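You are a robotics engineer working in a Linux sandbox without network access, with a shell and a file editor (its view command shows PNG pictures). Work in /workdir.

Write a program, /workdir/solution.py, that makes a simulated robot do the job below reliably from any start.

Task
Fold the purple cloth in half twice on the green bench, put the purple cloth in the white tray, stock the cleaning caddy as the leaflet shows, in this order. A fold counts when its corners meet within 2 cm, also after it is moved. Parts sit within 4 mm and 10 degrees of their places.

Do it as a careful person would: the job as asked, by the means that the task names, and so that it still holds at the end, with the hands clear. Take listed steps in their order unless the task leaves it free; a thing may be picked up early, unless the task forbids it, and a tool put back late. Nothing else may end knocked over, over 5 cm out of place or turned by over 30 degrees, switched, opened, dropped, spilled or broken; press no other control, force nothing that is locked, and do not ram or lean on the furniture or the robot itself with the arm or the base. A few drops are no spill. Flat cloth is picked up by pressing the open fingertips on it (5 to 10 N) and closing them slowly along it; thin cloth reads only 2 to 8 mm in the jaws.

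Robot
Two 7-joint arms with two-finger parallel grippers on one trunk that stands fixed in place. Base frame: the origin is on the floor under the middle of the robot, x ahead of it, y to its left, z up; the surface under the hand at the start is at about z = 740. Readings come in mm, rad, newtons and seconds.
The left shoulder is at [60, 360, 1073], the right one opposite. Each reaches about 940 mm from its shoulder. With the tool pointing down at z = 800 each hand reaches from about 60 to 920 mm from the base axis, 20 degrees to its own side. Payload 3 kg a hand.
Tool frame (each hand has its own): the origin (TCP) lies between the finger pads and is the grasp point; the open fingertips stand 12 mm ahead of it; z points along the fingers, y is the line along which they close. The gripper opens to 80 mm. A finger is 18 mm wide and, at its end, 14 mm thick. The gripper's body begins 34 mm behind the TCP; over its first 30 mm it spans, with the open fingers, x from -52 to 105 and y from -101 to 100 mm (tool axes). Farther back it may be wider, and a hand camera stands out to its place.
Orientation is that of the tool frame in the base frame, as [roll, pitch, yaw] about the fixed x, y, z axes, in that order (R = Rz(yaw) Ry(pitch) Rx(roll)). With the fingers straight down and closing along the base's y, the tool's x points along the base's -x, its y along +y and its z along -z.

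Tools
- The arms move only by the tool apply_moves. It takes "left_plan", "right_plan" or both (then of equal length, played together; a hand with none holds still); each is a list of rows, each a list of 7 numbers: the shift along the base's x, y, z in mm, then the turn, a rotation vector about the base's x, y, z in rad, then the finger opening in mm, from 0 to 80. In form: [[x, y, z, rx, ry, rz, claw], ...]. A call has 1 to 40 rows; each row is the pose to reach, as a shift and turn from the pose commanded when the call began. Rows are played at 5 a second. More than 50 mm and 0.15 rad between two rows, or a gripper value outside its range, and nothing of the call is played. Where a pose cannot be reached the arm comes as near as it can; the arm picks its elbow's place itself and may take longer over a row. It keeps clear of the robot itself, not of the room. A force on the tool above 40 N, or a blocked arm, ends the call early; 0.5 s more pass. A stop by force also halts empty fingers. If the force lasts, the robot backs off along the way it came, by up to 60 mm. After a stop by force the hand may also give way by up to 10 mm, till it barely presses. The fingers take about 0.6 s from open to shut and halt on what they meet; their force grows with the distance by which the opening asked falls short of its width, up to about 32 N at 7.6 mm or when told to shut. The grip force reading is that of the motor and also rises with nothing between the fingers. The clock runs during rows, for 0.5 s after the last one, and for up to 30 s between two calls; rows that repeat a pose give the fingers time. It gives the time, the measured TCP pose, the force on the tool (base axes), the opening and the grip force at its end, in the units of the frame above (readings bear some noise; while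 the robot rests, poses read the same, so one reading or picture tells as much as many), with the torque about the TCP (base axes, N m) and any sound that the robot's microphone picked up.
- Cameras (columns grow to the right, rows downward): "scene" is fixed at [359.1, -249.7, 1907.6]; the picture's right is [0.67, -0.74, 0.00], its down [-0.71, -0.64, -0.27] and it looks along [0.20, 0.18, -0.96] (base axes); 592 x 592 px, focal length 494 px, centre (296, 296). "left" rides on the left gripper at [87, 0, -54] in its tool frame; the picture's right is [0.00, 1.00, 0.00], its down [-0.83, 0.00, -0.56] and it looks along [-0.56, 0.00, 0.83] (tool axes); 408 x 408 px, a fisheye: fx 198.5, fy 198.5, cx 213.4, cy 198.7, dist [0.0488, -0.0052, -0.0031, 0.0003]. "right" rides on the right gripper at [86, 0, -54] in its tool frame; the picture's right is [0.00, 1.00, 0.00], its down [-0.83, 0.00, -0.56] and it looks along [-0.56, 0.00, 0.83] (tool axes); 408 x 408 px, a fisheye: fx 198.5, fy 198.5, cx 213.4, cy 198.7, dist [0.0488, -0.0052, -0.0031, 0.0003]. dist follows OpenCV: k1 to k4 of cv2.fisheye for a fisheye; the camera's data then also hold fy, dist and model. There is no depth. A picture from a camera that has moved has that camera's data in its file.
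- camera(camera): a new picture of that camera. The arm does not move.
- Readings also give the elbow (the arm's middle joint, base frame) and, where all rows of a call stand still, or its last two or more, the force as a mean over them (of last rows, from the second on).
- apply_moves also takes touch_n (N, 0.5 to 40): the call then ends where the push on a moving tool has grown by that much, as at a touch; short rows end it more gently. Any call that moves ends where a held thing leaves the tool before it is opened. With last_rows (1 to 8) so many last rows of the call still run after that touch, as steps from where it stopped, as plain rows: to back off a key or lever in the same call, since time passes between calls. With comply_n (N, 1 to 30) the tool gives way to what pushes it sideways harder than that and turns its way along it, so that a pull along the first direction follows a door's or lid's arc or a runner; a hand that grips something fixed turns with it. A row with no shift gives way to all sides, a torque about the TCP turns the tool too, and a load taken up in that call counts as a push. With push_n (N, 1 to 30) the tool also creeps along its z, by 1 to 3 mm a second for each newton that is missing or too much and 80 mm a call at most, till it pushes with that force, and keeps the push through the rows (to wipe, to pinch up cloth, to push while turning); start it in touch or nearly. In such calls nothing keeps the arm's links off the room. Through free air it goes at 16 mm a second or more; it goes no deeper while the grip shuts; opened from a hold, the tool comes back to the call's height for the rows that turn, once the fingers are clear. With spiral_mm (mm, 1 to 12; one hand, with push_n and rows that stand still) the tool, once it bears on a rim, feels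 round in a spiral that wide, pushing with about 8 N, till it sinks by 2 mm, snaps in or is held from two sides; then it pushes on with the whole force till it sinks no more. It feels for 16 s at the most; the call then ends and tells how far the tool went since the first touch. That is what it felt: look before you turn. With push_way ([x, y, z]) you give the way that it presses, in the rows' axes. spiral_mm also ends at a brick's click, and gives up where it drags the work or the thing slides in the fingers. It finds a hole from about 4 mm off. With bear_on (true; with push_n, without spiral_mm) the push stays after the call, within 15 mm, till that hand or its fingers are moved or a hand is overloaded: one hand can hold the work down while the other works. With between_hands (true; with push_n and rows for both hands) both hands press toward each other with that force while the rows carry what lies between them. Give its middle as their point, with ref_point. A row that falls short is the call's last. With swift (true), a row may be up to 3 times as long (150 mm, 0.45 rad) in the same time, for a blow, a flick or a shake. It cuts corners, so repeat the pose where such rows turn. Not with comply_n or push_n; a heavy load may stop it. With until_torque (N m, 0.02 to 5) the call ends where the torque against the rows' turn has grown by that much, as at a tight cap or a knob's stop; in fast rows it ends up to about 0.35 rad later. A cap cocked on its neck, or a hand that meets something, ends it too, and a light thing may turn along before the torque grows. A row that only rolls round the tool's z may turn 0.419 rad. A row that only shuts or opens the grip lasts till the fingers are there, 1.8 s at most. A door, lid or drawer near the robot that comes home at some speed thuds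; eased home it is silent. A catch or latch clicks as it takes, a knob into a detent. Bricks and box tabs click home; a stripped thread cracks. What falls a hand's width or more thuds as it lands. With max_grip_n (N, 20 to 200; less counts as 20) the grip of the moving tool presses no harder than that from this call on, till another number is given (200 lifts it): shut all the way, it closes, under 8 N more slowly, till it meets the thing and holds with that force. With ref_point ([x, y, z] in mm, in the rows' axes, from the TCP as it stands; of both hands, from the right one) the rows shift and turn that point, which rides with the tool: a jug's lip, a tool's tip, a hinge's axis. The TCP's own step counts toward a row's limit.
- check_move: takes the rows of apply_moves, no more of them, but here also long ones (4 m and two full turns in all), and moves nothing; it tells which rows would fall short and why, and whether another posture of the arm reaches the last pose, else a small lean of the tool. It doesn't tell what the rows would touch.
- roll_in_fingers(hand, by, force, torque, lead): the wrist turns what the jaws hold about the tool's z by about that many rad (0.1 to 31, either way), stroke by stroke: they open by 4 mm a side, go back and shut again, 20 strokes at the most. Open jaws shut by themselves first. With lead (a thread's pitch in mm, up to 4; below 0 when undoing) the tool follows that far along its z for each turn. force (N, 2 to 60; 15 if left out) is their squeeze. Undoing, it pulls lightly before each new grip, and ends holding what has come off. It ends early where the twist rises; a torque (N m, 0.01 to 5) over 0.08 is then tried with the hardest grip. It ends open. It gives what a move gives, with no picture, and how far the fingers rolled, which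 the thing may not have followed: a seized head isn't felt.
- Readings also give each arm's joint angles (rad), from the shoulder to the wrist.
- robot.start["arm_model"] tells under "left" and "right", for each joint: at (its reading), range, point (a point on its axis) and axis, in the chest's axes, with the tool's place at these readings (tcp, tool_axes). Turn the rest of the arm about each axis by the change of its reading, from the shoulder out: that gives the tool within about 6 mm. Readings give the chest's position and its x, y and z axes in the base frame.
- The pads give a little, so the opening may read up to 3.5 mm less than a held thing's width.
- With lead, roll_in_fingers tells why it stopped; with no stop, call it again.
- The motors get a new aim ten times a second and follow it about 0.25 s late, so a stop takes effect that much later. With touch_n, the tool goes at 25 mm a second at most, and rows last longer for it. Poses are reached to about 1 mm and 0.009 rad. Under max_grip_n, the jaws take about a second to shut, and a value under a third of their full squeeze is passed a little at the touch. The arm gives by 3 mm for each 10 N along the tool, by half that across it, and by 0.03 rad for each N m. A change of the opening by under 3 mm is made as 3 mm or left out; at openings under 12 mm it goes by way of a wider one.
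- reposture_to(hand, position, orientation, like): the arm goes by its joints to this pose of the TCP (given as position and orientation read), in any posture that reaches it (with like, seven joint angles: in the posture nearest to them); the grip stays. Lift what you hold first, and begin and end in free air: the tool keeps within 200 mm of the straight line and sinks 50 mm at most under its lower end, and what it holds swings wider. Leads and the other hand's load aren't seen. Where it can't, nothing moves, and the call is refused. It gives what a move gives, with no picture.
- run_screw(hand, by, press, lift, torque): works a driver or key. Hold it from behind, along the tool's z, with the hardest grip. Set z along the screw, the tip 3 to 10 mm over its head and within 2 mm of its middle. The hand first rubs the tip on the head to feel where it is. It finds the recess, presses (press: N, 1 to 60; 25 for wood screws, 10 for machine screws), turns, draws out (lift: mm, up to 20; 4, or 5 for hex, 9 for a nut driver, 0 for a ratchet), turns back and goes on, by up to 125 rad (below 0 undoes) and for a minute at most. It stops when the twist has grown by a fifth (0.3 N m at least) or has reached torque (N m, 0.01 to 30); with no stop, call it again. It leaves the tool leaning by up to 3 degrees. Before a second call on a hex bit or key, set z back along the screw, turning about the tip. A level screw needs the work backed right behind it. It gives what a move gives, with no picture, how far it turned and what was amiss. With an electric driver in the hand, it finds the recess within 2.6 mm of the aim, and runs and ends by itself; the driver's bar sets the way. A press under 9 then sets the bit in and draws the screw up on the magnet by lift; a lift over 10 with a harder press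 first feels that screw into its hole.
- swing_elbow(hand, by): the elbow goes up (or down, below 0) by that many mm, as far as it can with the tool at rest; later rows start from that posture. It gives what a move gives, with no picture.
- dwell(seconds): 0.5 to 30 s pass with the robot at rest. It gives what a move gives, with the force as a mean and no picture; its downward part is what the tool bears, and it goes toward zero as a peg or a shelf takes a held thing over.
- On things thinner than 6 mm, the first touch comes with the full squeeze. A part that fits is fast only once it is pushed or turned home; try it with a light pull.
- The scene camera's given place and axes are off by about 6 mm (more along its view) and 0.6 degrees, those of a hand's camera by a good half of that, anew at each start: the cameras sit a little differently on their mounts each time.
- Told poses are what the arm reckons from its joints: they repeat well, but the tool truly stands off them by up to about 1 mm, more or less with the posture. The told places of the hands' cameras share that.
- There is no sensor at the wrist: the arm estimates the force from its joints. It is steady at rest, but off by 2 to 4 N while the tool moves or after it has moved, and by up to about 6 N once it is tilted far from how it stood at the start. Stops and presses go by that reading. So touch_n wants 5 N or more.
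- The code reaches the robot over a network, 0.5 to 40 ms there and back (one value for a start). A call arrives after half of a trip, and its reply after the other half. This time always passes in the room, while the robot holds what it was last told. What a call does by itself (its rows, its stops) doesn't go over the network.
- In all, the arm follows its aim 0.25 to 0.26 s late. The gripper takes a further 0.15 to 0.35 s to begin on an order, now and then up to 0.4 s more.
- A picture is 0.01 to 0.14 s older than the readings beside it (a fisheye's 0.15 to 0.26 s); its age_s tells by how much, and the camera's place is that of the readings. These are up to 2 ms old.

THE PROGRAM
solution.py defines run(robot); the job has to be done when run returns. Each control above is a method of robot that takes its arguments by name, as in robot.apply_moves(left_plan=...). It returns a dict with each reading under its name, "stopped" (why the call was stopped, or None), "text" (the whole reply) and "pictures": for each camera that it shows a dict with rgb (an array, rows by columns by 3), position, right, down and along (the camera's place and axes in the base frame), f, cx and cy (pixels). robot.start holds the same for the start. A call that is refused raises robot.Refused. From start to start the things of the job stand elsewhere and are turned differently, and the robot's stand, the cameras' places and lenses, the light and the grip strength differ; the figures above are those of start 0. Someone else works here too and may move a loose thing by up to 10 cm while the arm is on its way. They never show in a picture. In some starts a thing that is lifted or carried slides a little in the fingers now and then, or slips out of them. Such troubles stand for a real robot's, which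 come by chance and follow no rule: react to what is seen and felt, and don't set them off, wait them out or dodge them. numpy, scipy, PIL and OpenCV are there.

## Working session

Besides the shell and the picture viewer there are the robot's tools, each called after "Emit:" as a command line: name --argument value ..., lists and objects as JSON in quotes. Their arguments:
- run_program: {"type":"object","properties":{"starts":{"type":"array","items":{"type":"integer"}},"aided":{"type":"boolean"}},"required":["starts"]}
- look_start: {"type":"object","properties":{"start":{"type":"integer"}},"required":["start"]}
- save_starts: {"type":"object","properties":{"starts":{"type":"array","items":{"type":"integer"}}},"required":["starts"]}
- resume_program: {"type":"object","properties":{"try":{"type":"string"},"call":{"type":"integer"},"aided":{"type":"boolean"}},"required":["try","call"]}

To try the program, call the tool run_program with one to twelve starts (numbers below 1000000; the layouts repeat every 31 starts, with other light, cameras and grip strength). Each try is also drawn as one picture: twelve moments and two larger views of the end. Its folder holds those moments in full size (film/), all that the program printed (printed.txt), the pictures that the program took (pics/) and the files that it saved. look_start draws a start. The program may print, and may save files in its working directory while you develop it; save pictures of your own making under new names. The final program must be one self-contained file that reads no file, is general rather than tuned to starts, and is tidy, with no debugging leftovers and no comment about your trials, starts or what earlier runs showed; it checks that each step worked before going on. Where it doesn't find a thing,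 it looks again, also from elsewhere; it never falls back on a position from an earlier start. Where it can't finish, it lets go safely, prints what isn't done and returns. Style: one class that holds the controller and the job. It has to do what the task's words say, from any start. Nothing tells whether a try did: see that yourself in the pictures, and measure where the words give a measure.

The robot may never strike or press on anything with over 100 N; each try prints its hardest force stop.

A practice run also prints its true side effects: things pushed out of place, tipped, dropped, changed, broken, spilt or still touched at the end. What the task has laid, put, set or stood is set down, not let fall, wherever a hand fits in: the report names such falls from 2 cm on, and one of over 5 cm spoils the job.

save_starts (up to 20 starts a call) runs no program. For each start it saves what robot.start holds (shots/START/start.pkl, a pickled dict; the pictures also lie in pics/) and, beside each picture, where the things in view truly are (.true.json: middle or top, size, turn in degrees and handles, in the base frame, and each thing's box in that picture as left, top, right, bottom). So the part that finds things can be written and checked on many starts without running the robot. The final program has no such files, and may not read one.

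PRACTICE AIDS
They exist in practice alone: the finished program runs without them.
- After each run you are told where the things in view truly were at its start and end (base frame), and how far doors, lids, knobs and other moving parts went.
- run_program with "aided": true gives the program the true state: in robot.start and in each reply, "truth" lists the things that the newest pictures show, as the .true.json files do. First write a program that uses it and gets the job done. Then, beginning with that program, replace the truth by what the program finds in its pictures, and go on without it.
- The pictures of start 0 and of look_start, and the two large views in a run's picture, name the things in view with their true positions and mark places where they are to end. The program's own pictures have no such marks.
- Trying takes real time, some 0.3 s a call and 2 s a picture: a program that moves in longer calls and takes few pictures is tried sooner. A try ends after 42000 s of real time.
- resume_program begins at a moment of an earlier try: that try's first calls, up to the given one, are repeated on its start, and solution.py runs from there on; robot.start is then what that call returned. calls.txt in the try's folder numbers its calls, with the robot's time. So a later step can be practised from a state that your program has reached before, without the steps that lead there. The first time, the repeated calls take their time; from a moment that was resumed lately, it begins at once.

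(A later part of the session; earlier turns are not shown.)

```bash
cd /workdir; cat src/d_caddy.py
```

```text
    # Finding the caddy and its parts

    def find_caddy(self, views):
        poses = [(x, y, BENCH, heading, 0, 0) for x in np.arange(self.edge + 35, self.edge + 230, 8)
                 for y in range(-50, 750, 8) for heading in range(-30, 31, 6)]
        rough = poses[np.argmax(colour_fit(views, CADDY, poses))]
        pose, fit = search(lambda trials: colour_fit(views, CADDY, trials), rough, (8, 8, 0, 5, 0, 0))
        return edge_fit(views, CADDY, pose, (6, 6, 0, 3, 0, 0))[0] if fit > 0.25 else None

    def socket(self, name):
        """The pose that a part has in the caddy."""
        along, foot = PARTS[name]["socket"]
        origin = placed(np.array([[0, along, foot + PARTS[name]["grip"]]]), self.caddy)[0]
        return np.array([*origin, self.caddy[3] + 90, 0, 0])

    def is_stocked(self, name, views):
        """Whether a part shows above the rim of its socket."""
        thing, pose = PARTS[name], self.socket(name)
        shown = [(colour, spots[placed(spots, pose)[:, 2] > BENCH + CADDY_RIM]) for colour, spots in thing["spots"]]
        shown = [(colour, spots) for colour, spots in shown if len(spots) and colour != "coloured"]
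        if name == "cap":
            shown = [("white", lathe((26, 11.5))[::2])]
        fit = search(lambda poses: colour_fit(views, dict(thing, spots=shown), poses), pose, (2.5, 2.5, 0, 0, 0, 0))[1]
        return fit > (0.85 if name == "cap" else 0.4)

    def refine(self, name, views, pose):
        """A part's pose near a guess, and how well its colours and outline fit there."""
        thing = PARTS[name]
        turn = 0 if thing["turned"] and pose[4] % 180 == 0 else 1
        pose, _ = search(lambda poses: colour_fit(views, thing, poses), pose, (6, 6, 0, 12 * turn, 0, 0), rounds=4)
        for span in (5, 1.5):
            pose, outline = edge_fit(views, thing, pose, (span, span, 0, 2 * span * turn, 0, 0))
        return pose, colour_fit(views, thing, pose)[0] * outline

    def find_part(self, name, views, rests, near=None):
        """The pose in which a part stands or lies, near a place or anywhere on the bench; or None."""
        thing = PARTS[name]
        colour, spots = thing["spots"][0]
        xs, ys = np.arange(self.edge, self.back + 10, 5), self.caddy[1] + np.arange(-520, 420, 5)
        if near is not None:
            xs, ys = [middle + np.arange(-15, 16, 3) for middle in near[:2]]
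        found = []
        for tilt, spin in rests:
            headings = [0] if thing["turned"] and tilt % 180 == 0 else range(0, 360, 15)
            poses = np.array([resting(thing, 0, 0, heading, tilt, spin) for heading in headings])
            anchors = placed(np.median(spots[:, 2]) * UP[None], poses)[:, 0]
            shares = plan_view(views, colour, xs, ys, anchors[0, 2]).mean(0)
            poses[:, :2] -= anchors[:, :2]
            poses = [pose + [xs[i], ys[j], 0, 0, 0, 0] for i, j in np.argwhere(shares > 0.45 * shares.max())
                     for pose in poses]
            if poses:
                found.append(self.refine(name, views, poses[np.argmax(colour_fit(views, thing, poses))]))
        pose, fit = max(found, key=lambda candidate: candidate[1], default=(None, 0))
        return pose if fit > 0.1 else None

    def masked(self, views):
        """The views without the white of the parts found so far, which could pass for the cap."""
        views = [dict(view, white=view["white"].copy()) for view in views]
        for view, (name, pose) in product(views, self.parts.items()):
            points = placed(PARTS[name]["points"], pose)
            outline = project(view, points[outline_of(view, points)]).round().astype(np.int32)
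            if name != "cap":
                cv2.fillConvexPoly(view["white"], outline, 0)
        return [dict(view, coloured=1 - view["white"]) for view in views]

    def find_parts(self, views):
        self.parts, self.stocked = {}, set()
        for name in sorted(PARTS, key=lambda name: name == "cap"):
            if (name != "cap" or "mister" in self.stocked) and self.is_stocked(name, views):
                self.stocked.add(name)
                pose = self.socket(name)
            elif name == "cap":
                pose = self.find_part(name, self.masked(views), [(0, 0)])
            else:
                pose = self.find_part(name, views, PARTS[name]["rests"])
            if pose is not None:
                self.parts[name] = pose

    def inspect(self, name):
        """Take a closer look at how a part lies."""
        x, y = self.parts[name][:2]
        views = [self.view_from("left", min(x + ahead, self.back - 80), y + side, BENCH + 150)
                 for ahead, side in ((40, -90), (-20, 0), (40, 90))]
        self.parts[name] = self.refine(name, views, self.parts[name])[0]

    def find_clutter(self, views):
        """Points over whatever else covers the bench, as the tray and other people's things."""
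        xs, ys = np.arange(self.edge + 12, self.back - 12, 8), self.caddy[1] + np.arange(-480, 400, 8)
        covered = (plan_view(views, "green", xs, ys).max(0) < 0.3).astype(np.uint8)
        rows, columns = np.nonzero(cv2.morphologyEx(covered, cv2.MORPH_OPEN, np.ones((3, 3))))
        cells = np.column_stack([xs[rows], ys[columns]])
        known = np.vstack([placed(CADDY["points"], self.caddy), self.solids()])
        cells = cells[cKDTree(known[:, :2]).query(cells)[0] > 35]
        return np.array([(x, y, BENCH + z) for x, y in cells for z in (10, 25, 40)]).reshape(-1, 3)

    def survey(self):
        """Find the caddy and its parts, from more places as long as one of them is missing."""
        self.set_jaws(["left"], 80)
        middle = 300.0 if self.caddy is None else self.caddy[1]
        views = [self.view_from("left", x, middle + side, 970) for x, side in ((640, -130), (770, 0), (640, 130))]
        spots = [(560, 0, 910), (760, 220, 990), (760, -220, 990), (600, -380, 990)]
        caddy = self.find_caddy(views)
        for x, side, z in spots:
            views.append(self.view_from("left", x, (middle if caddy is None else caddy[1]) + side, z))
            caddy = self.find_caddy(views)
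            if caddy is None:
                continue
            if self.caddy is None or np.abs(caddy - self.caddy).max() > 3:
                self.caddy = edge_fit(views[3:4], CADDY, caddy, (1.5, 1.5, 0, 0.7, 0, 0))[0]
            if self.back is None:
                xs, ys = np.arange(caddy[0] + 150, 1150, 2), caddy[1] + np.arange(-220, 40, 4)
                self.back = xs[np.argmax(plan_view(views, "green", xs, ys).max(0).mean(1) < 0.15)]
            self.find_parts(views)
            if len(self.parts) == len(PARTS):
                break
        if caddy is None:
            raise RuntimeError("the caddy can't be found")
        self.clutter = self.find_clutter(views)

    # Planning the left hand's grips

    def solids(self, but=None):
        return np.vstack([placed(PARTS[name]["points"], pose) for name, pose in self.parts.items() if name != but]
                         + [np.empty((0, 3))])

    def gauge(self, but, gap):
        """A function that tells the room which the left hand and its load have at a key."""
        things = cKDTree(np.vstack([self.solids(but), placed(CADDY["points"], self.caddy), self.clutter]))
        finger = FINGER + [0, gap / 2, 0]
        hand = np.vstack([GRIPPER, finger, finger * [1, -1, 1]])

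        def room(key, load=None):
            position, frame = tool_pose("left", key)
            points = position + (hand if load is None else np.vstack([hand, load])) @ frame.T
            x, _, z = points.T
            over_bench = np.hypot(np.maximum(self.edge - x, 0), np.maximum(z - BENCH, 0))
            over_bench[len(GRIPPER):len(hand)] = 99
            return min(over_bench.min(), (self.back + 0.35 * (z - BENCH) - x).min() + 2,
                       things.query(points[z < BENCH + 150], distance_upper_bound=20)[0].min(initial=20))

        return room

    @staticmethod
    def grip_key(pose, lean):
        """The left hand's key with its pads on the origin of a part, or as near as the bench allows."""
        key = np.array([0, 0, 0, (pose[3] + 230) % 360 - 140, 0, lean], float)
        key[:3] = pose[:3] + FINGERTIP * tool_pose("left", key)[1][:, 2]
        key[2] = max(key[2], BENCH + 2 + 9 * abs(np.sin(np.radians(lean))))
        return key

    @staticmethod
    def spellings(name, pose):
        """The poses that place a part alike; the fingers can close across the heading of each."""
        if PARTS[name]["turned"] and pose[4] % 180 == 0:
            return [np.array([*pose[:3], heading, *pose[4:]]) for heading in np.arange(0, 360, 7.5)]
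        return [pose, pose * [1, 1, 1, 1, -1, 1] + [0, 0, 0, 180, 0, 0]]

    def merit(self, room, key):
        """How good a key is for its room and for the arm's stretch; very low where it can't be used."""
        position, frame = tool_pose("left", key)
        stretch = np.linalg.norm(position - 210 * frame[:, 2] - SHOULDER["left"])
        space = room(key) if stretch < 803 else 0
        strain = max(0, stretch - 770) / 5 + max(0, abs(key[3] - 45) - 125) / 5 + abs(key[5]) / 7
        return min(space, 14) - strain if space > 6 else -np.inf

    def sight(self, name, key):
        """How far other parts stand from the left camera's line of sight to a part."""
        position, frame = tool_pose("left", key)
        line = np.linspace(position + 87 * frame[:, 0], position, 12)[:, :2]
        return min([np.linalg.norm(line - pose[:2], axis=1).min()
                    for other, pose in self.parts.items() if other != name] + [60])

    def route(self, start, goal, room, load=None):
        """The lowest way from one key over to another with room all along, or None."""
        across = np.append(axes(heading_of(goal - start))[1], [0, 0, 0])
        for height, bend in product(range(20, 241, 20), (0, 60, -60)):
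            path = np.array([start, start, (start + goal) / 2 + bend * across, goal, goal])
            path[1:4, 0] = np.clip(path[1:4, 0], min(start[0], goal[0]), self.back - 110)
            path[:, 2] = np.maximum(path[:, 2], BENCH + height)
            if all(room(key, load) > 13 for key in [path[0], *self.steps([path], 15, 10)[::-1, 0]]):
                return list(path)
        return None

    def plan_transfer(self, name, goals, room):
        """How to bring a part to one of some poses: its pose as gripped, the two keys and the routes."""
        plans, put_merits = [], {}
        goals = [spelling for goal in goals for spelling in self.spellings(name, goal)]
        for pose, lean in product(self.spellings(name, self.parts[name]), (0, -12, 12, -22, 22, -35, 35, 47)):
            take = self.grip_key(pose, lean)
            ends = [(i, lean + goal[4] - pose[4]) for i, goal in enumerate(goals) if abs(lean + goal[4] - pose[4]) < 50]
            merit = self.merit(room, take) + self.sight(name, take) / 10 if ends else -np.inf
            for i, end in ends if np.isfinite(merit) else []:
                if (i, end) not in put_merits:
                    put_merits[i, end] = self.merit(room, self.grip_key(goals[i], end))
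                turn = abs((goals[i][3] + 230) % 360 - 140 - take[3])
                plans.append((merit + put_merits[i, end] - turn / 60, pose, take, goals[i], end))
        plans = sorted((plan for plan in plans if np.isfinite(plan[0])), key=lambda plan: -plan[0])
        tried = []
        for _, pose, take, goal, end in plans:
            put = self.grip_key(goal, end)
            if len(tried) == 25 or any(np.abs(np.append(take, put) - keys).max() < 10 for keys in tried):
                continue
            tried.append(np.append(take, put))
            position, frame = tool_pose("left", take)
            points = placed(PARTS[name]["points"], pose)
            hover = take + RISE * max(points[:, 2].max() + 18 - take[2], 50)
            approach = self.route(self.key["left"], hover, self.gauge(None, self.gap["left"]))
            carry = self.route(take + RISE * 25, put + RISE * 40, room, (points[::3] - position) @ frame)
            if approach and carry and self.in_reach("left", [*approach, take, *carry, put]):
                return pose, take, goal, put, [*approach, hover], carry
        return None

    def goals(self, name):
        """Sets of poses to bring a part to next, the most useful first: its socket, then clear spots."""
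        thing, (tilt, spin) = PARTS[name], self.parts[name][4:]
        things = cKDTree(np.vstack([self.solids(name), placed(CADDY["points"], self.caddy), self.clutter])[:, :2])

        def clear_spot(x):
            spots = [(x, self.caddy[1] - side) for side in range(230, 380, 20)]
            return spots[np.argmax(np.minimum(things.query(spots)[0], 110))]

        if tilt == 0:
            yield [self.socket(name)]
        if tilt < 150:
            yield [resting(thing, *clear_spot(self.edge + x), heading, 0, spin)
                   for x in (70, 140) for heading in ((0,) if thing["turned"] else (0, 45, 90, 135))]
        spot = clear_spot(self.edge + (70 if tilt > 150 else 170))
        yield [resting(thing, *spot, heading, thing["rests"][1][0], spin)
               for heading in ((0,) if tilt > 150 else (180, 210, 240))]

    # Stocking the caddy

    def holding(self, width):
        return width - 5 < self.jaws("left") < width + 3

    def take(self, name, pose, take, approach, width):
        """Look at a part from close by, then grip it. Returns where its origin is in the tool frame."""
        self.move({"left": approach[:-1]}, stride=40, turn=8)
        self.set_jaws(["left"], width + 20)
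        self.move({"left": approach[-1:]}, stride=20, hold=1)
        seen, fit = self.refine(name, [self.look("left")], pose)
        if fit < 0.12 or np.linalg.norm(seen[:2] - pose[:2]) > 7:
            raise RuntimeError(f"the {name} isn't where it was")
        take = take + (seen - pose) * [1, 1, 1, 1, 0, 0]
        self.settle("left", take + RISE * (self.key["left"][2] - take[2] - 8))
        self.move({"left": [take]}, stride=10, touch_n=7)
        self.settle("left", take)
        self.set_jaws(["left"], 0)
        if not self.holding(width):
            raise RuntimeError(f"the fingers missed the {name}")
        position, frame = self.measured("left")
        return take, (seen[:3] - position) @ frame * [1, 0, 1]

    def held_foot(self, name, goal, origin):
        """How far the held part's foot is off the line down to its goal, as the hand's camera sees it."""
        position, frame = self.measured("left")
        pose = np.array([*(position + frame @ origin), *goal[3:]])
        piece = PARTS[name]["shape"][0]
        view = self.look("left")
        points, normals = silhouette(view, [piece], pose)
        low = points[:, 2] < piece[:, 2].min() + 14
        points, normals = placed(points[low], pose), normals[low]
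        colour = view[PARTS[name]["spots"][0][0]]
        directions = np.array(axes(goal[3]))

        def score(shifts):
            pixels = project(view, points + (shifts @ directions)[:, None])
            step = sample(view["image"], pixels + normals) - sample(view["image"], pixels - normals)
            contrast = np.linalg.norm(step, axis=-1)
            inside = sample(colour, pixels - 2 * normals)
            return (contrast / (contrast + 30) * (0.3 + inside)).mean(1) - np.abs(shifts).sum(1) / 100

        return pose[:3] + search(score, (0, 0), (10, 2))[0] @ directions - goal[:3]

    def insert(self, name, goal, put, origin):
        """Lower the held part into its socket, feeling round where it lands on the rim."""
        along, across = axes(goal[3])
        self.settle("left", put + RISE * 40)
        put = put - [*self.held_foot(name, goal, origin)[:2], 0, 0, 0, 0]
        for a, b in ((0, 0), (2.5, 0), (-2.5, 0), (0, 2.5), (0, -2.5), (5, 0), (-5, 0), (7.5, 0), (-7.5, 0)):
            key = put + [*(a * along + b * across), 0, 0, 0]
            self.settle("left", key + RISE * (self.key["left"][2] - key[2]))
            self.move({"left": [key - RISE * 2]}, stride=2.5, touch_n=6, may_stop=True)
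            if self.key["left"][2] - key[2] < 16 or self.jaws("left") < 2:
                return
            self.shift(["left"], UP * 6, stride=6)
        raise RuntimeError(f"the {name} doesn't go in")

    def press_cap(self):
        """Push down on the cap till it clicks."""
        self.move({"left": [self.key["left"]]}, hold=6, push_n=29, push_way=[0, 0, -1], may_stop=True)
        self.clicked |= "snap" in self.reading["text"]

    def set_down(self, key):
        self.move({"left": [key + RISE * 14]}, stride=12, touch_n=6, may_stop=True)
        self.move({"left": [key - RISE * 6]}, stride=2, touch_n=6, may_stop=True)

    def transfer(self, name):
        """Bring a part to its socket or, if it has fallen over, one step nearer to standing."""
        if name == "cap" or self.parts[name][4]:
            self.inspect(name)
        width = 12 if self.parts[name][5] == 90 else PARTS[name]["width"]
        room = self.gauge(name, width + 20)
        plan = next(filter(None, (self.plan_transfer(name, goals, room) for goals in self.goals(name))), None)
        if plan is None:
            raise RuntimeError(f"no way to grip the {name}")
        pose, take, goal, put, approach, carry = plan
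        take, origin = self.take(name, pose, take, approach, width)
        try:
            self.move({"left": [take + RISE * (carry[0][2] - take[2])]}, stride=20)
            self.move({"left": carry[1:]}, stride=25)
            if np.allclose(goal[:3], self.socket(name)[:3]):
                if name == "cap":
                    self.clicked = False
                self.insert(name, goal, put, origin)
                self.clicked |= "snap" in self.reading["text"]
                if name == "cap" and not self.clicked and self.holding(width):
                    self.press_cap()
            else:
                self.set_down(put)
        except RuntimeError:
            self.set_jaws(["left"], 0)
            if self.holding(width):
                self.move({"left": carry[::-1]}, stride=25)
                self.set_down(take)
            raise
        finally:
            self.set_jaws(["left"], width + 16)

    def tap_cap(self):
        """Click home a cap that sits loose on the mister, with the shut fingertips."""
        top = np.array([*self.socket("cap")[:2], BENCH + CADDY_FLOOR + 114, 90, 0, 0])
        self.move({"left": [top + RISE * 40]})
        self.set_jaws(["left"], 0)
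        self.move({"left": [top - RISE * 3]}, stride=4, touch_n=6, may_stop=True)
        self.clicked |= "snap" in self.reading["text"]
        self.press_cap()
        self.clicked |= abs(self.key["left"][2] - top[2]) < 1.2

    def stock_caddy(self):
        """Stock the parts in the leaflet's order. Returns those that aren't in their places."""
        tries = dict.fromkeys(PARTS, 0)
        while True:
            self.survey()
            left = [name for name in PARTS if name not in self.stocked or name == "cap" and not self.clicked]
            doable = [name for name in left if name in self.parts and tries[name] < 9
                      and (name != "cap" or "mister" in self.stocked)]
            if not doable:
                return left
            tries[doable[0]] += 1
            try:
                if doable[0] in self.stocked:
                    self.tap_cap()
                else:
                    self.transfer(doable[0])
            except RuntimeError as trouble:
                print(f"Looking again, as {trouble}.")
            self.rise(["left"], 150, may_stop=True)
```

```bash
cd /workdir; for f in dev/build.sh dev/hook.py dev/x2.py dev/lg.sh dev/show.py dev/t12.py dev/base0.py; do echo "=== $f"; cat $f; done
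```

```text
=== dev/build.sh
#!/bin/bash
# build.sh [dev "main code" [extra.py]]
cd /workdir; cat src/[a-e]_*.py > dev/job.py
if [ "$1" = dev ]; then (cat dev/job.py; cat dev/hook.py; [ -n "$3" ] && cat $3; echo "def MAIN(job):"; echo "    ${2:-job.run()}") > solution.py; else cp dev/job.py solution.py; fi
python -c "import ast;ast.parse(open('solution.py').read())"
=== dev/hook.py

# ---- development only
import pickle, traceback, time, builtins, os
np.set_printoptions(precision=1,suppress=True,linewidth=250)
LOG=open('log.txt','w')
def print(*a,**k): builtins.print(*a,file=LOG,flush=True)
NAMES={'mister':'teal mister','cap':'white mister cap','blower':'red dust blower','brush':'yellow lens brush','swab tube':'blue swab tube','squeegee':'orange squeegee','caddy':'cleaning caddy','cloth':'purple cloth','tray':'tray'}
class Spy:
    def __init__(s,r): s.r=r; s.start=r.start; s.Refused=r.Refused; s.T={}; s.n=0; s.note(r.start); s.seen={}; s.pics=[]; s.where=''; s.last=r.start; s.inhand=None
    def note(s,st):
        t=st.get('truth') or []; t=t.get('things',[]) if isinstance(t,dict) else t
        s.fresh={x['name']:x for x in t}; s.T.update(s.fresh)
    def __getattr__(s,n):
        f=getattr(s.r,n)
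        def g(**k):
            st=f(**k); s.n+=1
            if n=='check_move':
                if 'every row' not in st['text']: print('   check',st['text'][10:130].replace('\n',' '))
                return st
            s.note(st)
            if n!='camera': s.last=st
            ex=[l for l in st['text'].split('\n') if not l.startswith(('left_','right_','time','chest','left joints','right joints','truth'))]
            if n=='camera':
                c=k['camera']; s.pics.append(dict(call=s.n,cam=c,where=s.where,pic={a:b for a,b in st['pictures'][c].items()},read={a:b for a,b in s.last.items() if a not in('pictures','text','truth','arm_model')},truth=dict(s.T),fresh=list(s.fresh)))
            elif ex or st['stopped']:
                hs=[h for h in HANDS if h+'_plan' in k] or HANDS
                print('   #%d t%.0f'%(s.n,st['time']),[e.replace('the force on the tool changed by as much as was asked','TOUCH').split('; the commanded')[0][:130] for e in ex],*[(h[0],st[h+'_position'],st[h+'_force'],st[h+'_finger_gap']) for h in hs])
            for nm,x in s.fresh.items():
                if nm in NAMES.values() and ('centre' in x or 'top' in x):
                    c=np.array(x.get('centre',x.get('top'))); cloth=nm=='purple cloth'
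                    if nm in s.seen and np.linalg.norm(c-s.seen[nm])>5 and (s.where.split(':')[-1] not in nm or not s.where) and (not cloth or min(s.last[h+'_position'][2] for h in HANDS)>850 and min(s.last[h+'_finger_gap'] for h in HANDS)>20): print('   MOVED #%d'%s.n,s.where,nm,s.seen[nm],'->',c,x.get('tilt'))
                    s.seen[nm]=c
            part=s.where.split(':')[-1]
            if part in PARTS and NAMES[part] in s.fresh and n=='apply_moves' and k['left_plan'][-1][6]==0 and st['left_finger_gap']>3:
                R=Rotation.from_euler('xyz',st['left_orientation']).as_matrix(); v=(np.array(s.T[NAMES[part]]['centre'])-st['left_position'])@R
                if s.inhand is not None and np.linalg.norm(v-s.inhand)>2.2: print('   SLID #%d'%s.n,part,s.inhand,v,s.T[NAMES[part]]['tilt'])
                s.inhand=v
            elif n=='apply_moves': s.inhand=None
            return st
        return g
    def tr(s,name):
        x=s.T.get(NAMES[name])
        if not x: return None
        if name=='cloth': return np.array(x['own_corners']).astype(int).tolist(),x['top_z'],x['lies_open']
        if name=='tray': return x['top'],x['yaw']
        return [int(v) for v in x['centre']],x['yaw'],x['tilt']
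def short(v):
    if isinstance(v,dict): return '{..}' if 'image' in v else {k:short(x) for k,x in v.items()}
    if isinstance(v,(list,tuple)): return '['+' '.join(str(short(x)) for x in v)+']'
    if isinstance(v,(float,np.floating)): return round(float(v),2)
    return str(v) if isinstance(v,np.ndarray) else v
def middle(n,pose):
    z=PARTS[n]['points'][:,2]; return placed(np.array([[0,0,(z.min()+z.max())/2]]),pose)[0]
def brief(self,name,part,r):
    spy=self.robot
    if name=='survey':
        o='caddy %s back %s clutter %d stocked %d'%(self.caddy[[0,1,3]],self.back,len(self.clutter),len(self.stocked))
        for n in PARTS:
            t=spy.T.get(NAMES[n])
            if n not in self.parts: o+=' | MISSING %s %s'%(n,spy.tr(n))
            elif t:
                e=middle(n,self.parts[n])-t['centre']
                if np.linalg.norm(e)>4.5 or self.parts[n][4] or t['tilt']>5: o+=' | %s%s %s err %s true %s'%('WRONG ' if np.linalg.norm(e)>8 or abs(self.parts[n][4]-t['tilt'])>12 else '',n,self.parts[n][3:],e,spy.tr(n))
        return o
    if name=='plan_transfer': return r and 'take %s put %s carry z %s'%(r[1],r[3],[int(k[2]) for k in r[5]])
    if name=='take': return short(r[1])
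    return short(r)
def trace(name):
    f=getattr(Job,name)
    def g(self,*a,**k):
        spy=self.robot; old=spy.where; part=a[0] if a and isinstance(a[0],str) and a[0] in NAMES else None
        spy.where=name+(':'+part if part else ':cap' if 'cap' in name else '') if not (old and name.startswith('find')) else old
        try: r=f(self,*a,**k)
        finally: spy.where=old
        who=part or ('tray' if name=='find_tray' else 'cloth' if name in CLOTHY else None)
        print('#%d t%.0f'%(spy.n,self.reading['time']),name,part or '',brief(self,name,part,r),*(['| true',spy.tr(who)] if who else []),*(['jaws',self.jaws('left'),self.jaws('right')] if name=='take' or name in CLOTHY else []))
        return r
    setattr(Job,name,g)
CLOTHY=[n for n in dir(Job) if any(w in n for w in ('cloth','fold','tail','hem','drape','lay','carry','slide'))]
for n in ['survey','plan_transfer','take','held_foot','transfer','mount_error','find_tray','find_edge','tap_cap','inspect']+CLOTHY:
    if hasattr(Job,n): trace(n)
def run(robot):
    spy=Spy(robot); job=Job(spy); t0=time.time()
    try: MAIN(job)
    except Exception: print(traceback.format_exc())
    print('END t%.0f real %.0f'%(job.reading['time'],time.time()-t0),{n:spy.tr(n) for n in NAMES})
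    pickle.dump(spy.pics,open('pics.pkl','wb'))
=== dev/x2.py
def X2(job):
    # the cloth still lies on the bench in these trials: count it as bench
    orig=Job.find_clutter
    def fc(self,views): return orig(self,[dict(v,green=np.maximum(v['green'],v['purple'])) for v in views])
    Job.find_clutter=fc
    job.run()
=== dev/lg.sh
#!/bin/bash
# lg.sh N pattern [width]: logs of run N
for d in /workdir/runs/$1_start*; do echo "== $(basename $d)"; grep -E "$2" $d/log.txt | sed 's/^\(END t[0-9]* real [0-9]*\).*/\1/' | cut -c1-${3:-260}; done
=== dev/show.py
import sys,glob; sys.path.insert(0,'/workdir/dev')
from cam import *; from mont import *
def show(run,pat='*',n=4,sc=1.0,out='view/a.png',sel=None):
    fs=[f for f in sorted(glob.glob(f'{run}/pics/{pat}.png')) if '/000_' not in f]
    if sel: fs=eval('fs['+sel+']')
    ims=[]
    for f in fs:
        im=load(f)['rgb']
        if 'scene' not in f: im=im[::-1,::-1]
        ims.append(cv2.resize(im,(int(408*sc),)*2,interpolation=cv2.INTER_CUBIC))
    save(out,mont(ims,n,[f.split('/')[-1][:-4] for f in fs]))
if __name__=='__main__':
    a=sys.argv[1:]+[None]*5
    show(a[0],a[1] or '*',int(a[2] or 4),float(a[3] or 1),sel=a[4])
=== dev/t12.py
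import sys,pickle,time; sys.path.insert(0,'/workdir/dev')
from job import *; from truth import *
np.set_printoptions(precision=1,suppress=True,linewidth=190)
P=pickle.load(open('runs/035_start0/pics.pkl','rb'))
class R:
    Refused=KeyError
    def __init__(s,st): s.start=st
    def camera(s,camera): return {'pictures':{camera:s.pic}}
    def check_move(s,**k): return {'text':'every row is in reach'}
r=R(start(0)); j=Job(r); j.edge=452; V=[]
for p in P[1:4]:
    r.pic=p['pic']; j.reading=p['read']; V.append(j.look('left'))
print(j.mount); t=time.time(); j.caddy=j.find_caddy(V); print(j.caddy,time.time()-t); j.back=897
j.find_parts(V); print(j.parts,j.stocked,time.time()-t); j.clutter=j.find_clutter(V); print(len(j.clutter),j.clutter[:,1].min(),np.unique((j.clutter[:,1]//40)*40))
j.clutter=j.clutter[j.clutter[:,1]>400]
j.key['left']=np.array([560,288,910,90,0,0.])
for n in PARTS:
    t=time.time(); room=j.gauge(n,PARTS[n]['width']+20); pl=j.plan_transfer(n,next(j.goals(n)),room); print(n,pl[1],pl[3],[int(k[2]) for k in pl[4]],[int(k[2]) for k in pl[5]],round(time.time()-t,1)); j.parts[n]=j.socket(n)
for n in PARTS:
  for rest in PARTS[n]['rests'][1:]:
    for h in (0,150):
        j.parts={m:j.socket(m) for m in list(PARTS)[:list(PARTS).index(n)]}; j.parts[n]=resting(PARTS[n],700,250,h,*rest); t=time.time()
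        room=j.gauge(n,PARTS[n]['width']+20); pl=next(filter(None,(j.plan_transfer(n,g,room) for g in j.goals(n))),None)
        print(n,rest,h,*(pl[1:4] if pl else [None]),round(time.time()-t,1))
=== dev/base0.py
import numpy as np, cv2, pickle, os, sys
from scipy.spatial.transform import Rotation as Rot
QUIET=True
DOWN = np.diag([-1.0, 1.0, -1.0])
def rz(a): return Rot.from_rotvec([0,0,a]).as_matrix()
def ry(a): return Rot.from_rotvec([0,a,0]).as_matrix()
def rx(a): return Rot.from_rotvec([a,0,0]).as_matrix()
def tool(yaw=0, pitch=0): return rz(np.radians(yaw)) @ ry(-np.radians(pitch)) @ DOWN
class B:
    def __init__(s, robot):
        s.r=robot; s.st=robot.start; s.cmd={}; s.gap={}; s.n=0; s.log=[]
        for h in ('left','right'):
            s.cmd[h]=s.pose(h); s.gap[h]=min(80.,s.st[h+'_finger_gap'])
    def pose(s,h): return np.array(s.st[h+'_position'],float), Rot.from_euler('xyz',s.st[h+'_orientation']).as_matrix()
    def rows(s,h,path):
        p0,R0=s.cmd[h]
        return [[*map(float,p-p0),*map(float,Rot.from_matrix(R@R0.T).as_rotvec()),float(g)] for p,R,g in path]
    def play(s,paths,verbose=False,**kw):
        n=len(next(iter(paths.values())))
        for a in range(0,n,40):
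            s.st=s.r.apply_moves(**{h+'_plan':s.rows(h,p[a:a+40]) for h,p in paths.items()},**kw)
            for h,p in paths.items():
                l=p[a:a+40][-1]; s.gap[h]=l[2]; m=s.pose(h)
                err=np.linalg.norm(m[0]-l[0])
                s.cmd[h]=m if (s.st['stopped'] or err>3 or 'push_n' in kw) else (np.array(l[0],float),l[1])
                if not QUIET: print('  t%.1f'%s.st['time'],h,'pos',s.st[h+'_position'],'err',np.round(m[0]-l[0],1),'F',s.st[h+'_force'],'gap',s.st[h+'_finger_gap'],s.st[h+'_grip_force'],s.st['stopped'] or '')
            extra=[l for l in s.st['text'].split('\n') if not l.startswith(('left_','right_','time','chest','left joints','right joints'))]
            if extra: print('     ',[e[:110] for e in extra])
            if verbose: print(s.st['text'])
            if s.st['stopped']: break
        return s.st
    def go(s,step=40,turn=0.12,hold=0,verbose=False,**kw):
        tg={h:kw.pop(h) for h in ('left','right') if h in kw}
        n=1; T={}
        for h,t in tg.items():
            p0,R0=s.cmd[h]; t=list(t)+[None]*3
            p=p0 if t[0] is None else np.array(t[0],float); R=R0 if t[1] is None else t[1]; g=s.gap[h] if t[2] is None else t[2]
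            rv=Rot.from_matrix(R@R0.T).as_rotvec(); T[h]=(p0,R0,p,rv,g)
            n=max(n,int(np.ceil(np.linalg.norm(p-p0)/step)),int(np.ceil(np.linalg.norm(rv)/turn)))
        ts=list(np.arange(1,n+1)/n)+[1]*hold
        return s.play({h:[(p0+(p-p0)*t,Rot.from_rotvec(rv*t).as_matrix()@R0,g) for t in ts] for h,(p0,R0,p,rv,g) in T.items()},verbose=verbose,**kw)
    def shot(s,c,name=None):
        r=s.r.camera(camera=c); s.log.append((name,c,r)); return r
    def check(s,h,p,R):
        return s.r.check_move(**{h+'_plan':s.rows(h,[(np.array(p,float),R,s.gap[h])])})
    def dump(s): pickle.dump(s.log,open('log.pkl','wb'))
    def truth(s,st=None): return {t['name']:t for t in (st or s.st).get('truth',{}).get('things',[])} if isinstance((st or s.st).get('truth'),dict) else {t['name']:t for t in (st or s.st).get('truth',[])}
    def corners(s,tag=''):
        c=np.array(s.truth()['purple cloth']['own_corners']); t=s.truth()['purple cloth']
        if tag is not None: print('CORNERS',tag,c.astype(int).tolist(),'top',t['top_z'],'open',t['lies_open'])
        return c
    def pinch(s,hands,g,force=7,n=8,verbose=False):
        s.play({h:[(s.cmd[h][0],s.cmd[h][1],g)]*4 for h in hands},push_n=force,verbose=verbose)
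        s.play({h:[(s.cmd[h][0],s.cmd[h][1],x) for x in list(np.linspace(g,0,n+1)[1:])+[0,0]] for h in hands},push_n=force,verbose=verbose)
def unit(v): v=np.asarray(v,float); return v/np.linalg.norm(v)
def at(p,z): return np.array([p[0],p[1],z],float)
def uv(phi):
    a=np.radians(phi); return np.array([np.cos(a),np.sin(a),0]),np.array([-np.sin(a),np.cos(a),0])
def bar(c,phi,w,g=0,tl=0,tr=0):
    u,v=uv(phi); c=np.asarray(c,float)
    return {'left':(c+v*w/2,tool(phi-90,tl),g),'right':(c-v*w/2,tool(phi+90,tr),g)}
def sweep(b,keys,w,step=15,turn=0.06,g=0,**kw):
    # keys: (x,y,z,phi,tl,tr)
    P={'left':[],'right':[]}
    keys=[np.array(k,float) for k in keys]
    for a,e in zip(keys,keys[1:]):
        n=int(np.ceil(max(np.linalg.norm(e[:3]-a[:3])/step,np.radians(np.abs(e[3:]-a[3:]).max())/turn,1)))
        for t in np.arange(1,n+1)/n:
            k=a+(e-a)*t
            for h,r in bar(k[:3],k[3],w,g,k[4],k[5]).items(): P[h].append(r)
    return b.play(P,**kw)
def pinch2(b,hands,g,force=7,n=12,pin=0.0,dirs=None):
    b.play({h:[(b.cmd[h][0],b.cmd[h][1],g)]*4 for h in hands},push_n=force)
    P={}
    for h in hands:
        p,R=b.cmd[h]; d=np.zeros(3) if dirs is None else dirs[h]
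        P[h]=[(p+d*pin*(g-x)/2+R[:,0]*0.3*(i%2),R,x) for i,x in enumerate(np.linspace(g,0,n+1)[1:])]
        P[h]+=[P[h][-1]]*2
    b.play(P,push_n=force)
def squeeze(b,G0,G1,force,step=6,settle=4,shift=None):
    if settle: b.play({h:[(b.cmd[h][0],b.cmd[h][1],G0[h])]*settle for h in G0},push_n=force)
    n=max(1,int((min(abs(G0[h]-G1[h]) for h in G0)-12)//step))
    P={}
    for h in G0:
        if G1[h]==0: gs=list(np.linspace(G0[h],12,n+1)[1:])+[0,0]
        else: gs=list(np.linspace(12,G1[h],n+1))+[G1[h]]
        d=np.zeros(3) if shift is None else shift[h]
        P[h]=[(b.cmd[h][0]+d*(x-G0[h])/(G1[h]-G0[h]),b.cmd[h][1],x) for x in gs]
    b.play(P,push_n=force)
def both(x): return {'left':x,'right':x}
def up(b,dz,hands=('left','right'),step=15): b.go(step=step,**{h:(b.cmd[h][0]+[0,0,dz],) for h in hands})
def face(h,th): return ry(-np.radians(th))@tool(-90 if h=='left' else 90)
def lean(R,ydir,tilt):
    y=unit([ydir[0],ydir[1],0])
    return Rot.from_rotvec(np.cross(y,[0,0,1])*np.radians(tilt)).as_matrix()@R
def plow(b,T,U,g=44,inner=22,tilt=2,F=8,steps=(34,24,14,0),z0=900,pics=False):
    # T: hand -> (edge point, R)
    P={h:(p+U*(inner-g/2),lean(R,U,tilt)) for h,(p,R) in T.items()}
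    b.go(**{h:(at(p,z0),R,g) for h,(p,R) in P.items()})
    b.go(**{h:(at(p,759),) for h,(p,R) in P.items()})
    b.play({h:[(b.cmd[h][0],b.cmd[h][1],g)]*5 for h in P},push_n=F)
    b.play({h:[(b.cmd[h][0],b.cmd[h][1],x) for x in steps] for h in P},push_n=F)
    b.play({h:[(b.cmd[h][0],b.cmd[h][1],0)]*3 for h in P})
    if pics:
        for h in P: b.shot(h)
def hand(h,phi,th=0,rho=0):
    # th: fingers point along +U ; rho: fingers point outward along the bar
    s=1 if h=='left' else -1
    return rz(np.radians(phi))@ry(-np.radians(th))@rx(s*np.radians(rho))@tool(-90*s)
def bar2(k,w,g=0):
    x,y,z,phi,thl,thr,rl,rr=k; u,v=uv(phi); c=np.array([x,y,z],float)
    return {'left':(c+v*w/2,hand('left',phi,thl,rl),g),'right':(c-v*w/2,hand('right',phi,thr,rr),g)}
def rows2(keys,w,step=15,turn=0.06,g=0):
    P={'left':[],'right':[]}
    keys=[np.array(k,float) for k in keys]
    for a,e in zip(keys,keys[1:]):
        n=int(np.ceil(max(np.linalg.norm(e[:3]-a[:3])/step,np.radians(np.abs(e[3:]-a[3:]).max())/turn,1)))
        for t in np.arange(1,n+1)/n:
            for h,r in bar2(a+(e-a)*t,w,g).items(): P[h].append(r)
    return P
def tips(P): return {h:(p-R[:,2]*12,R,g) for h,(p,R,g) in P.items()}
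def tpath(keys,w,step=15,turn=0.08,g=0):
    P=rows2(keys,w,step,turn,g)
    return {h:[(p-R[:,2]*12,R,g) for p,R,g in P[h]] for h in P}
def repost(b,h,t,like):
    b.st=b.r.reposture_to(hand=h,position=[float(x) for x in t[0]],orientation=[float(x) for x in Rot.from_matrix(t[1]).as_euler('xyz')],like=list(like))
    b.cmd[h]=(np.array(t[0],float),t[1]); print('repost',h,np.round(b.pose(h)[0]-t[0],1),np.round(b.st[h+'_joint angles'],2),b.st['stopped'])
def joints(b,t=''): print('Q',t,*[np.round(b.st[h+'_joint angles'],2).tolist() for h in ('left','right')])
def one(b,h,keys,g=0,step=15,turn=0.08,**kw):
    # keys: x,y,z,phi,th,rho of the fingertips
    return b.play({h:tpath([[x,y,z,p,t,t,r,r] for x,y,z,p,t,r in keys],0,step,turn,g)[h]},**kw)
```

```bash
cd /workdir; for f in dev/e18.py dev/e25.py dev/e26.py dev/kin.py dev/truth.py; do echo "=== $f"; cat $f; done
```

```text
=== dev/e18.py
def run(robot):
    b=B(robot); XE=452
    NL,NR,FR,FL=b.corners()
    v=unit(NL-NR); yaw=np.degrees(np.arctan2(-v[0],v[1])); u,v=uv(yaw); W=np.linalg.norm(NL-NR)
    ins=OV+18; w=W-60; c=(NL+NR)/2+u*ins
    b.go(**bar2([*at(c,950),yaw,0,0,0,0],w,0)); b.go(**bar2([*at(c,759),yaw,0,0,0,0],w,0))
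    b.play({h:[(b.cmd[h][0],b.cmd[h][1],0)]*4 for h in b.cmd},push_n=6)
    z=b.cmd['left'][0][2]; yc=NL[1]+25-W/2
    b.play(rows2([[*at(c,z),yaw,0,0,0,0],[XE+18,yc,z,0,0,0,0,0]],w,step=8),push_n=6); b.corners()
    up(b,50); NL,NR,FR,FL=b.corners(); b.shot('left'); b.shot('right')
    w=W-2*SIDE; yc=(NL[1]+NR[1])/2; g=56
    b.play(tpath([[XE+18,yc,800,0,0,0,0,0],[XE-45,yc,790,0,TH,TH,0,0],[XE-40,yc,745,0,TH,TH,0,0]],w,30,0.12,g))
    b.go(step=20,**tips(bar2([XE-CL,yc,741,0,TH,TH,0,0],w,g))); b.shot('left')
    b.go(hold=2,**tips(bar2([XE-CL,yc,741,0,TH,TH,0,0],w,0))); b.corners(); b.shot('left')
    xm=XE-OV+W/2; ye=YE; H=1105
    K=[[XE-CL,yc,741,0,TH,TH,0,0],[XE,yc,800,0,TH*0.8,TH*0.8,0,0],[XE+40,yc,950,0,20,20,0,0],[xm-20,yc,H,0,0,0,0,0]]
    b.play(tpath(K,w,25,0.1)); b.corners()
    K=[K[-1],[xm,ye+15,H,90,-30,0,0,10]]
    b.play(tpath(K,w,25,0.07)); b.corners()
    K=[K[-1],[xm,ye,1070,90,-30,0,0,10],[xm,ye-50,1010,90,-30,-10,0,5],[xm,ye-185,890,90,-35,-20,0,0]]
    b.play(tpath(K,w,12)); NL,NR,FR,FL=b.corners(); b.shot('left'); b.shot('right')
    v=unit(at(FL-FR,0)); ph=np.degrees(np.arctan2(-v[0],v[1])); U,V=uv(ph); e=(FL+FR)/2
    K=[K[-1],[*at(e-U*115,840),ph,-30,-15,0,0],[*at(e-U*55,785),ph,-25,-10,0,0],[*at(e-U*(DEP+6),755),ph,-20,-5,0,0],[*at(e-U*DEP,750),ph,-20,-5,0,0]]
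    b.play(tpath(K,w,10)); b.corners(); b.shot('left'); b.shot('right')
    b.go(hold=2,left=(b.cmd['left'][0]+[0,0,5],None,30),right=(b.cmd['right'][0]+[0,0,2],None,30)); b.corners()
    up(b,60); b.corners(); b.shot('left'); b.shot('right')
=== dev/e25.py
def run(robot):
    b=B(robot); XE=452; b.gap=both(30)
    a1,b1,b0,a0=b.corners()
    ye=(a0[1]+a1[1])/2; w=176-2*SIDE; yc=ye-88; g=56; rl,rr=-13,15
    b.go(left=(b.cmd['left'][0]+[0,30,60],),right=(b.cmd['right'][0]+[0,-30,80],))
    b.play(tpath([[610,-20,890,90,-20,-5,0,0],[540,-60,900,45,0,0,0,0],[500,yc,900,0,0,0,0,0]],300,30,0.12,g))
    T=tips(bar2([470,yc,900,0,0,0,rl-5,rr+5],w,g))
    repost(b,'left',T['left'],[-0.6,0.95,1.4,2.2,-1.15,0.9,-0.2]); repost(b,'right',T['right'],[0.6,0.1,0,2.5,-0.4,0.8,-0.7])
    K=[[470,yc,900,0,0,0,rl-5,rr+5],[440,yc,830,0,30,30,rl-5,rr+5],[430,yc,790,0,TH,TH,rl,rr],[430,yc,745,0,TH,TH,rl,rr],[XE-CL,yc,742,0,TH,TH,rl,rr]]
    b.play(tpath(K,w,20,0.1,g)); joints(b)
    b.go(hold=2,**tips(bar2(K[-1],w,0))); b.corners()
    K=[K[-1],[XE-10,yc,800,0,55,55,rl,rr],[430,yc,900,0,35,35,rl-3,rr+3],[XH,yc,1050,0,5,5,rl,rr],[XH,yc,1115,0,0,0,rl,rr]]
    b.play(tpath(K,w,20)); b.corners('hang')
    rl2,rr2=-18,10
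    K=[K[-1],[XH,yc,1040,0,0,0,rl,rr],[460,yc,1040,0,0,0,rl,rr],[520,yc,1010,0,0,0,rl,rr],[600,yc,940,0,0,0,rl2,rr2],[XD,yc,ZD,0,0,0,rl2,rr2]]; b.play(tpath(K,w,12)); b.corners('drape')
    for i in range(3):
        a1,b1,b0,a0=b.corners('look'); b.shot('left'); b.shot('right')
        e=(b0+b1)/2; ov=np.hypot(XE-e[0],741-e[2]); print('ov',ov)
        if ov<OV+3: break
        K=[K[-1],[K[-1][0]+(ov-OV)*0.8,*K[-1][1:]]]; b.play(tpath(K,w,8))
    K=[K[-1],[600,yc,880,0,0,0,rl,rr]]; b.play(tpath(K,w,12)); a1,b1,b0,a0=b.corners('back'); b.shot('left'); b.shot('right'); joints(b)
    e=(b0+b1)/2; ov=np.hypot(XE-e[0],741-e[2]); e=np.array([XE-ov,e[1]-88,0]); U=np.array([-1.,0,0]); ph=0
    K=[K[-1],[*at(e-U*110,850),ph,5,5,rl,rr],[*at(e-U*55,792),ph,15,15,rl,rr],[*at(e-U*(DEP+6),760),ph,18,18,rl,rr],[*at(e-U*DEP,754),ph,18,18,rl,rr]]
    b.play(tpath(K,w,10)); b.corners('laid'); b.shot('left'); b.shot('right'); joints(b)
    b.go(hold=2,left=(b.cmd['left'][0]+[0,0,5],None,30),right=(b.cmd['right'][0]+[0,0,5],None,30)); b.corners('open')
    up(b,60); b.corners('end'); b.shot('left'); b.shot('right')
=== dev/e26.py
def run(robot):
    b=B(robot); XE=452; b.gap=both(30)
    a1,b1,b0,a0=b.corners()
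    y=-17-OFF; g=64; r=R0
    b.go(left=([520,140,950],tool(-90)),right=([480,y,880],hand('right',0,10,25)))
    one(b,'right',[[480,y,870,0,10,25],[440,y,840,0,30,25],[425,y,800,0,60,r],[425,y,750,0,60,r],[445,y,743,0,60,r]],g)
    b.shot('right'); joints(b)
    b.go(hold=2,right=(None,None,0)); b.corners(); print(b.st['right_finger_gap'],b.st['right_grip_force'])
    one(b,'right',[[445,y,743,0,60,r],[450,y,800,0,55,r],[480,y,900,0,30,22],[520,y,H,0,20,R1]]); b.corners(); b.shot('left'); b.shot('right')
    c=np.array([625,-454,744.]); ph=-19; U,V=uv(ph); c=c+V*(88-OFF)
    K=[[520,y,H,0,20,R1],[*at(c+U*145-V*SK,H),ph,20,R1],[*at(c+U*145-V*SK,Z0),ph,20,R1]]
    one(b,'right',K,step=25); b.corners(); b.shot('right')
    K=[K[-1],[*at(c+U*90-V*SK*.75,Z0-5),ph,20,R1],[*at(c+U*20-V*SK*.45,860),ph,20,R1]]
    one(b,'right',K,step=10); b.corners(); b.shot('right')
    K=[K[-1],[*at(c-U*40-V*SK*.2,800),ph,20,R1],[*at(c-U*70,775),ph,20,R1],[*at(c-U*86,757),ph,20,R1]]
    one(b,'right',K,step=10); b.corners(); b.shot('right')
    b.go(hold=2,right=(b.cmd['right'][0]+[0,0,3],None,20)); up(b,120,('right',)); b.corners(); b.shot('right'); joints(b)
=== dev/kin.py
import sys; sys.path.insert(0,'/workdir/dev')
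import numpy as np
from scipy.spatial.transform import Rotation as Rot
from scipy.optimize import least_squares
from truth import start
class Arm:
    def __init__(s,st,h):
        m=st['arm_model'][h]; s.at=np.array(m['at']); s.range=np.array(m['range']); s.pt=np.array(m['point']); s.ax=np.array(m['axis'])
        s.tcp=np.array(m['tcp']); s.R=np.array(m['tool_axes']).T; s.o=np.array(st['chest position']); s.C=np.array(st['chest axes']).T
    def fk(s,q):
        R=s.C.copy(); t=s.o.copy(); P=[]
        for p,a,d in zip(s.pt,s.ax,q-s.at):
            P.append(R@p+t); Q=Rot.from_rotvec(a/np.linalg.norm(a)*d).as_matrix(); t=t+R@(p-Q@p); R=R@Q
        return R@s.tcp+t,R@s.R,np.array(P)
    def ik(s,p,R,q0,w=0.02):
        def f(q):
            a,B,_=s.fk(q); return np.r_[(a-p)/100,Rot.from_matrix(B@R.T).as_rotvec()*2,w*(q-q0)]
        r=least_squares(f,np.clip(q0,s.range[:,0]+.03,s.range[:,1]-.03),bounds=(s.range[:,0]+.02,s.range[:,1]-.02))
        return r.x,np.linalg.norm(r.fun[:6])*100
if __name__=='__main__':
    np.set_printoptions(precision=2,suppress=True,linewidth=150)
    st=start(0)
    for h in ('left','right'):
        a=Arm(st,h); print(h); print(np.c_[a.at,a.range,a.pt,a.ax]); print(a.fk(a.at)[:2])
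    for i in range(0,31,4):
        s=start(i); print(i,s['chest position'],np.array(s['chest axes'])[0],s['left_position'],s['right_position'],s['right_orientation'])
def chain(s,q):
    R=s.C.copy(); t=s.o.copy(); P=[];A=[]
    for p,a,d in zip(s.pt,s.ax,q-s.at):
        a=a/np.linalg.norm(a); P.append(R@p+t); A.append(R@a); Q=Rot.from_rotvec(a*d).as_matrix(); t=t+R@(p-Q@p); R=R@Q
    return R@s.tcp+t,R@s.R,np.array(P),np.array(A)
def track(s,q,path):
    Q=[]
    for p,R,*_ in path:
        for it in range(6):
            a,B,P,A=chain(s,q); e=np.r_[(p-a)/1000,Rot.from_matrix(R@B.T).as_rotvec()*0.3]
            J=np.r_[np.cross(A,(a-P)/1000).T,A.T*0.3]
            q=q+J.T@np.linalg.solve(J@J.T+1e-5*np.eye(6),e)
            if np.linalg.norm(e)<1e-3: break
        Q.append(q)
    return np.array(Q)
=== dev/truth.py
import json,pickle,numpy as np
def truth(s):
    T={}
    for c in ['scene','left','right']:
        for t in json.load(open(f'/workdir/shots/{s}/pics/000_{c}.true.json'))['things']:
            T[t['name']]=t
    return T
def start(s): return pickle.load(open(f'/workdir/shots/{s}/start.pkl','rb'))
```

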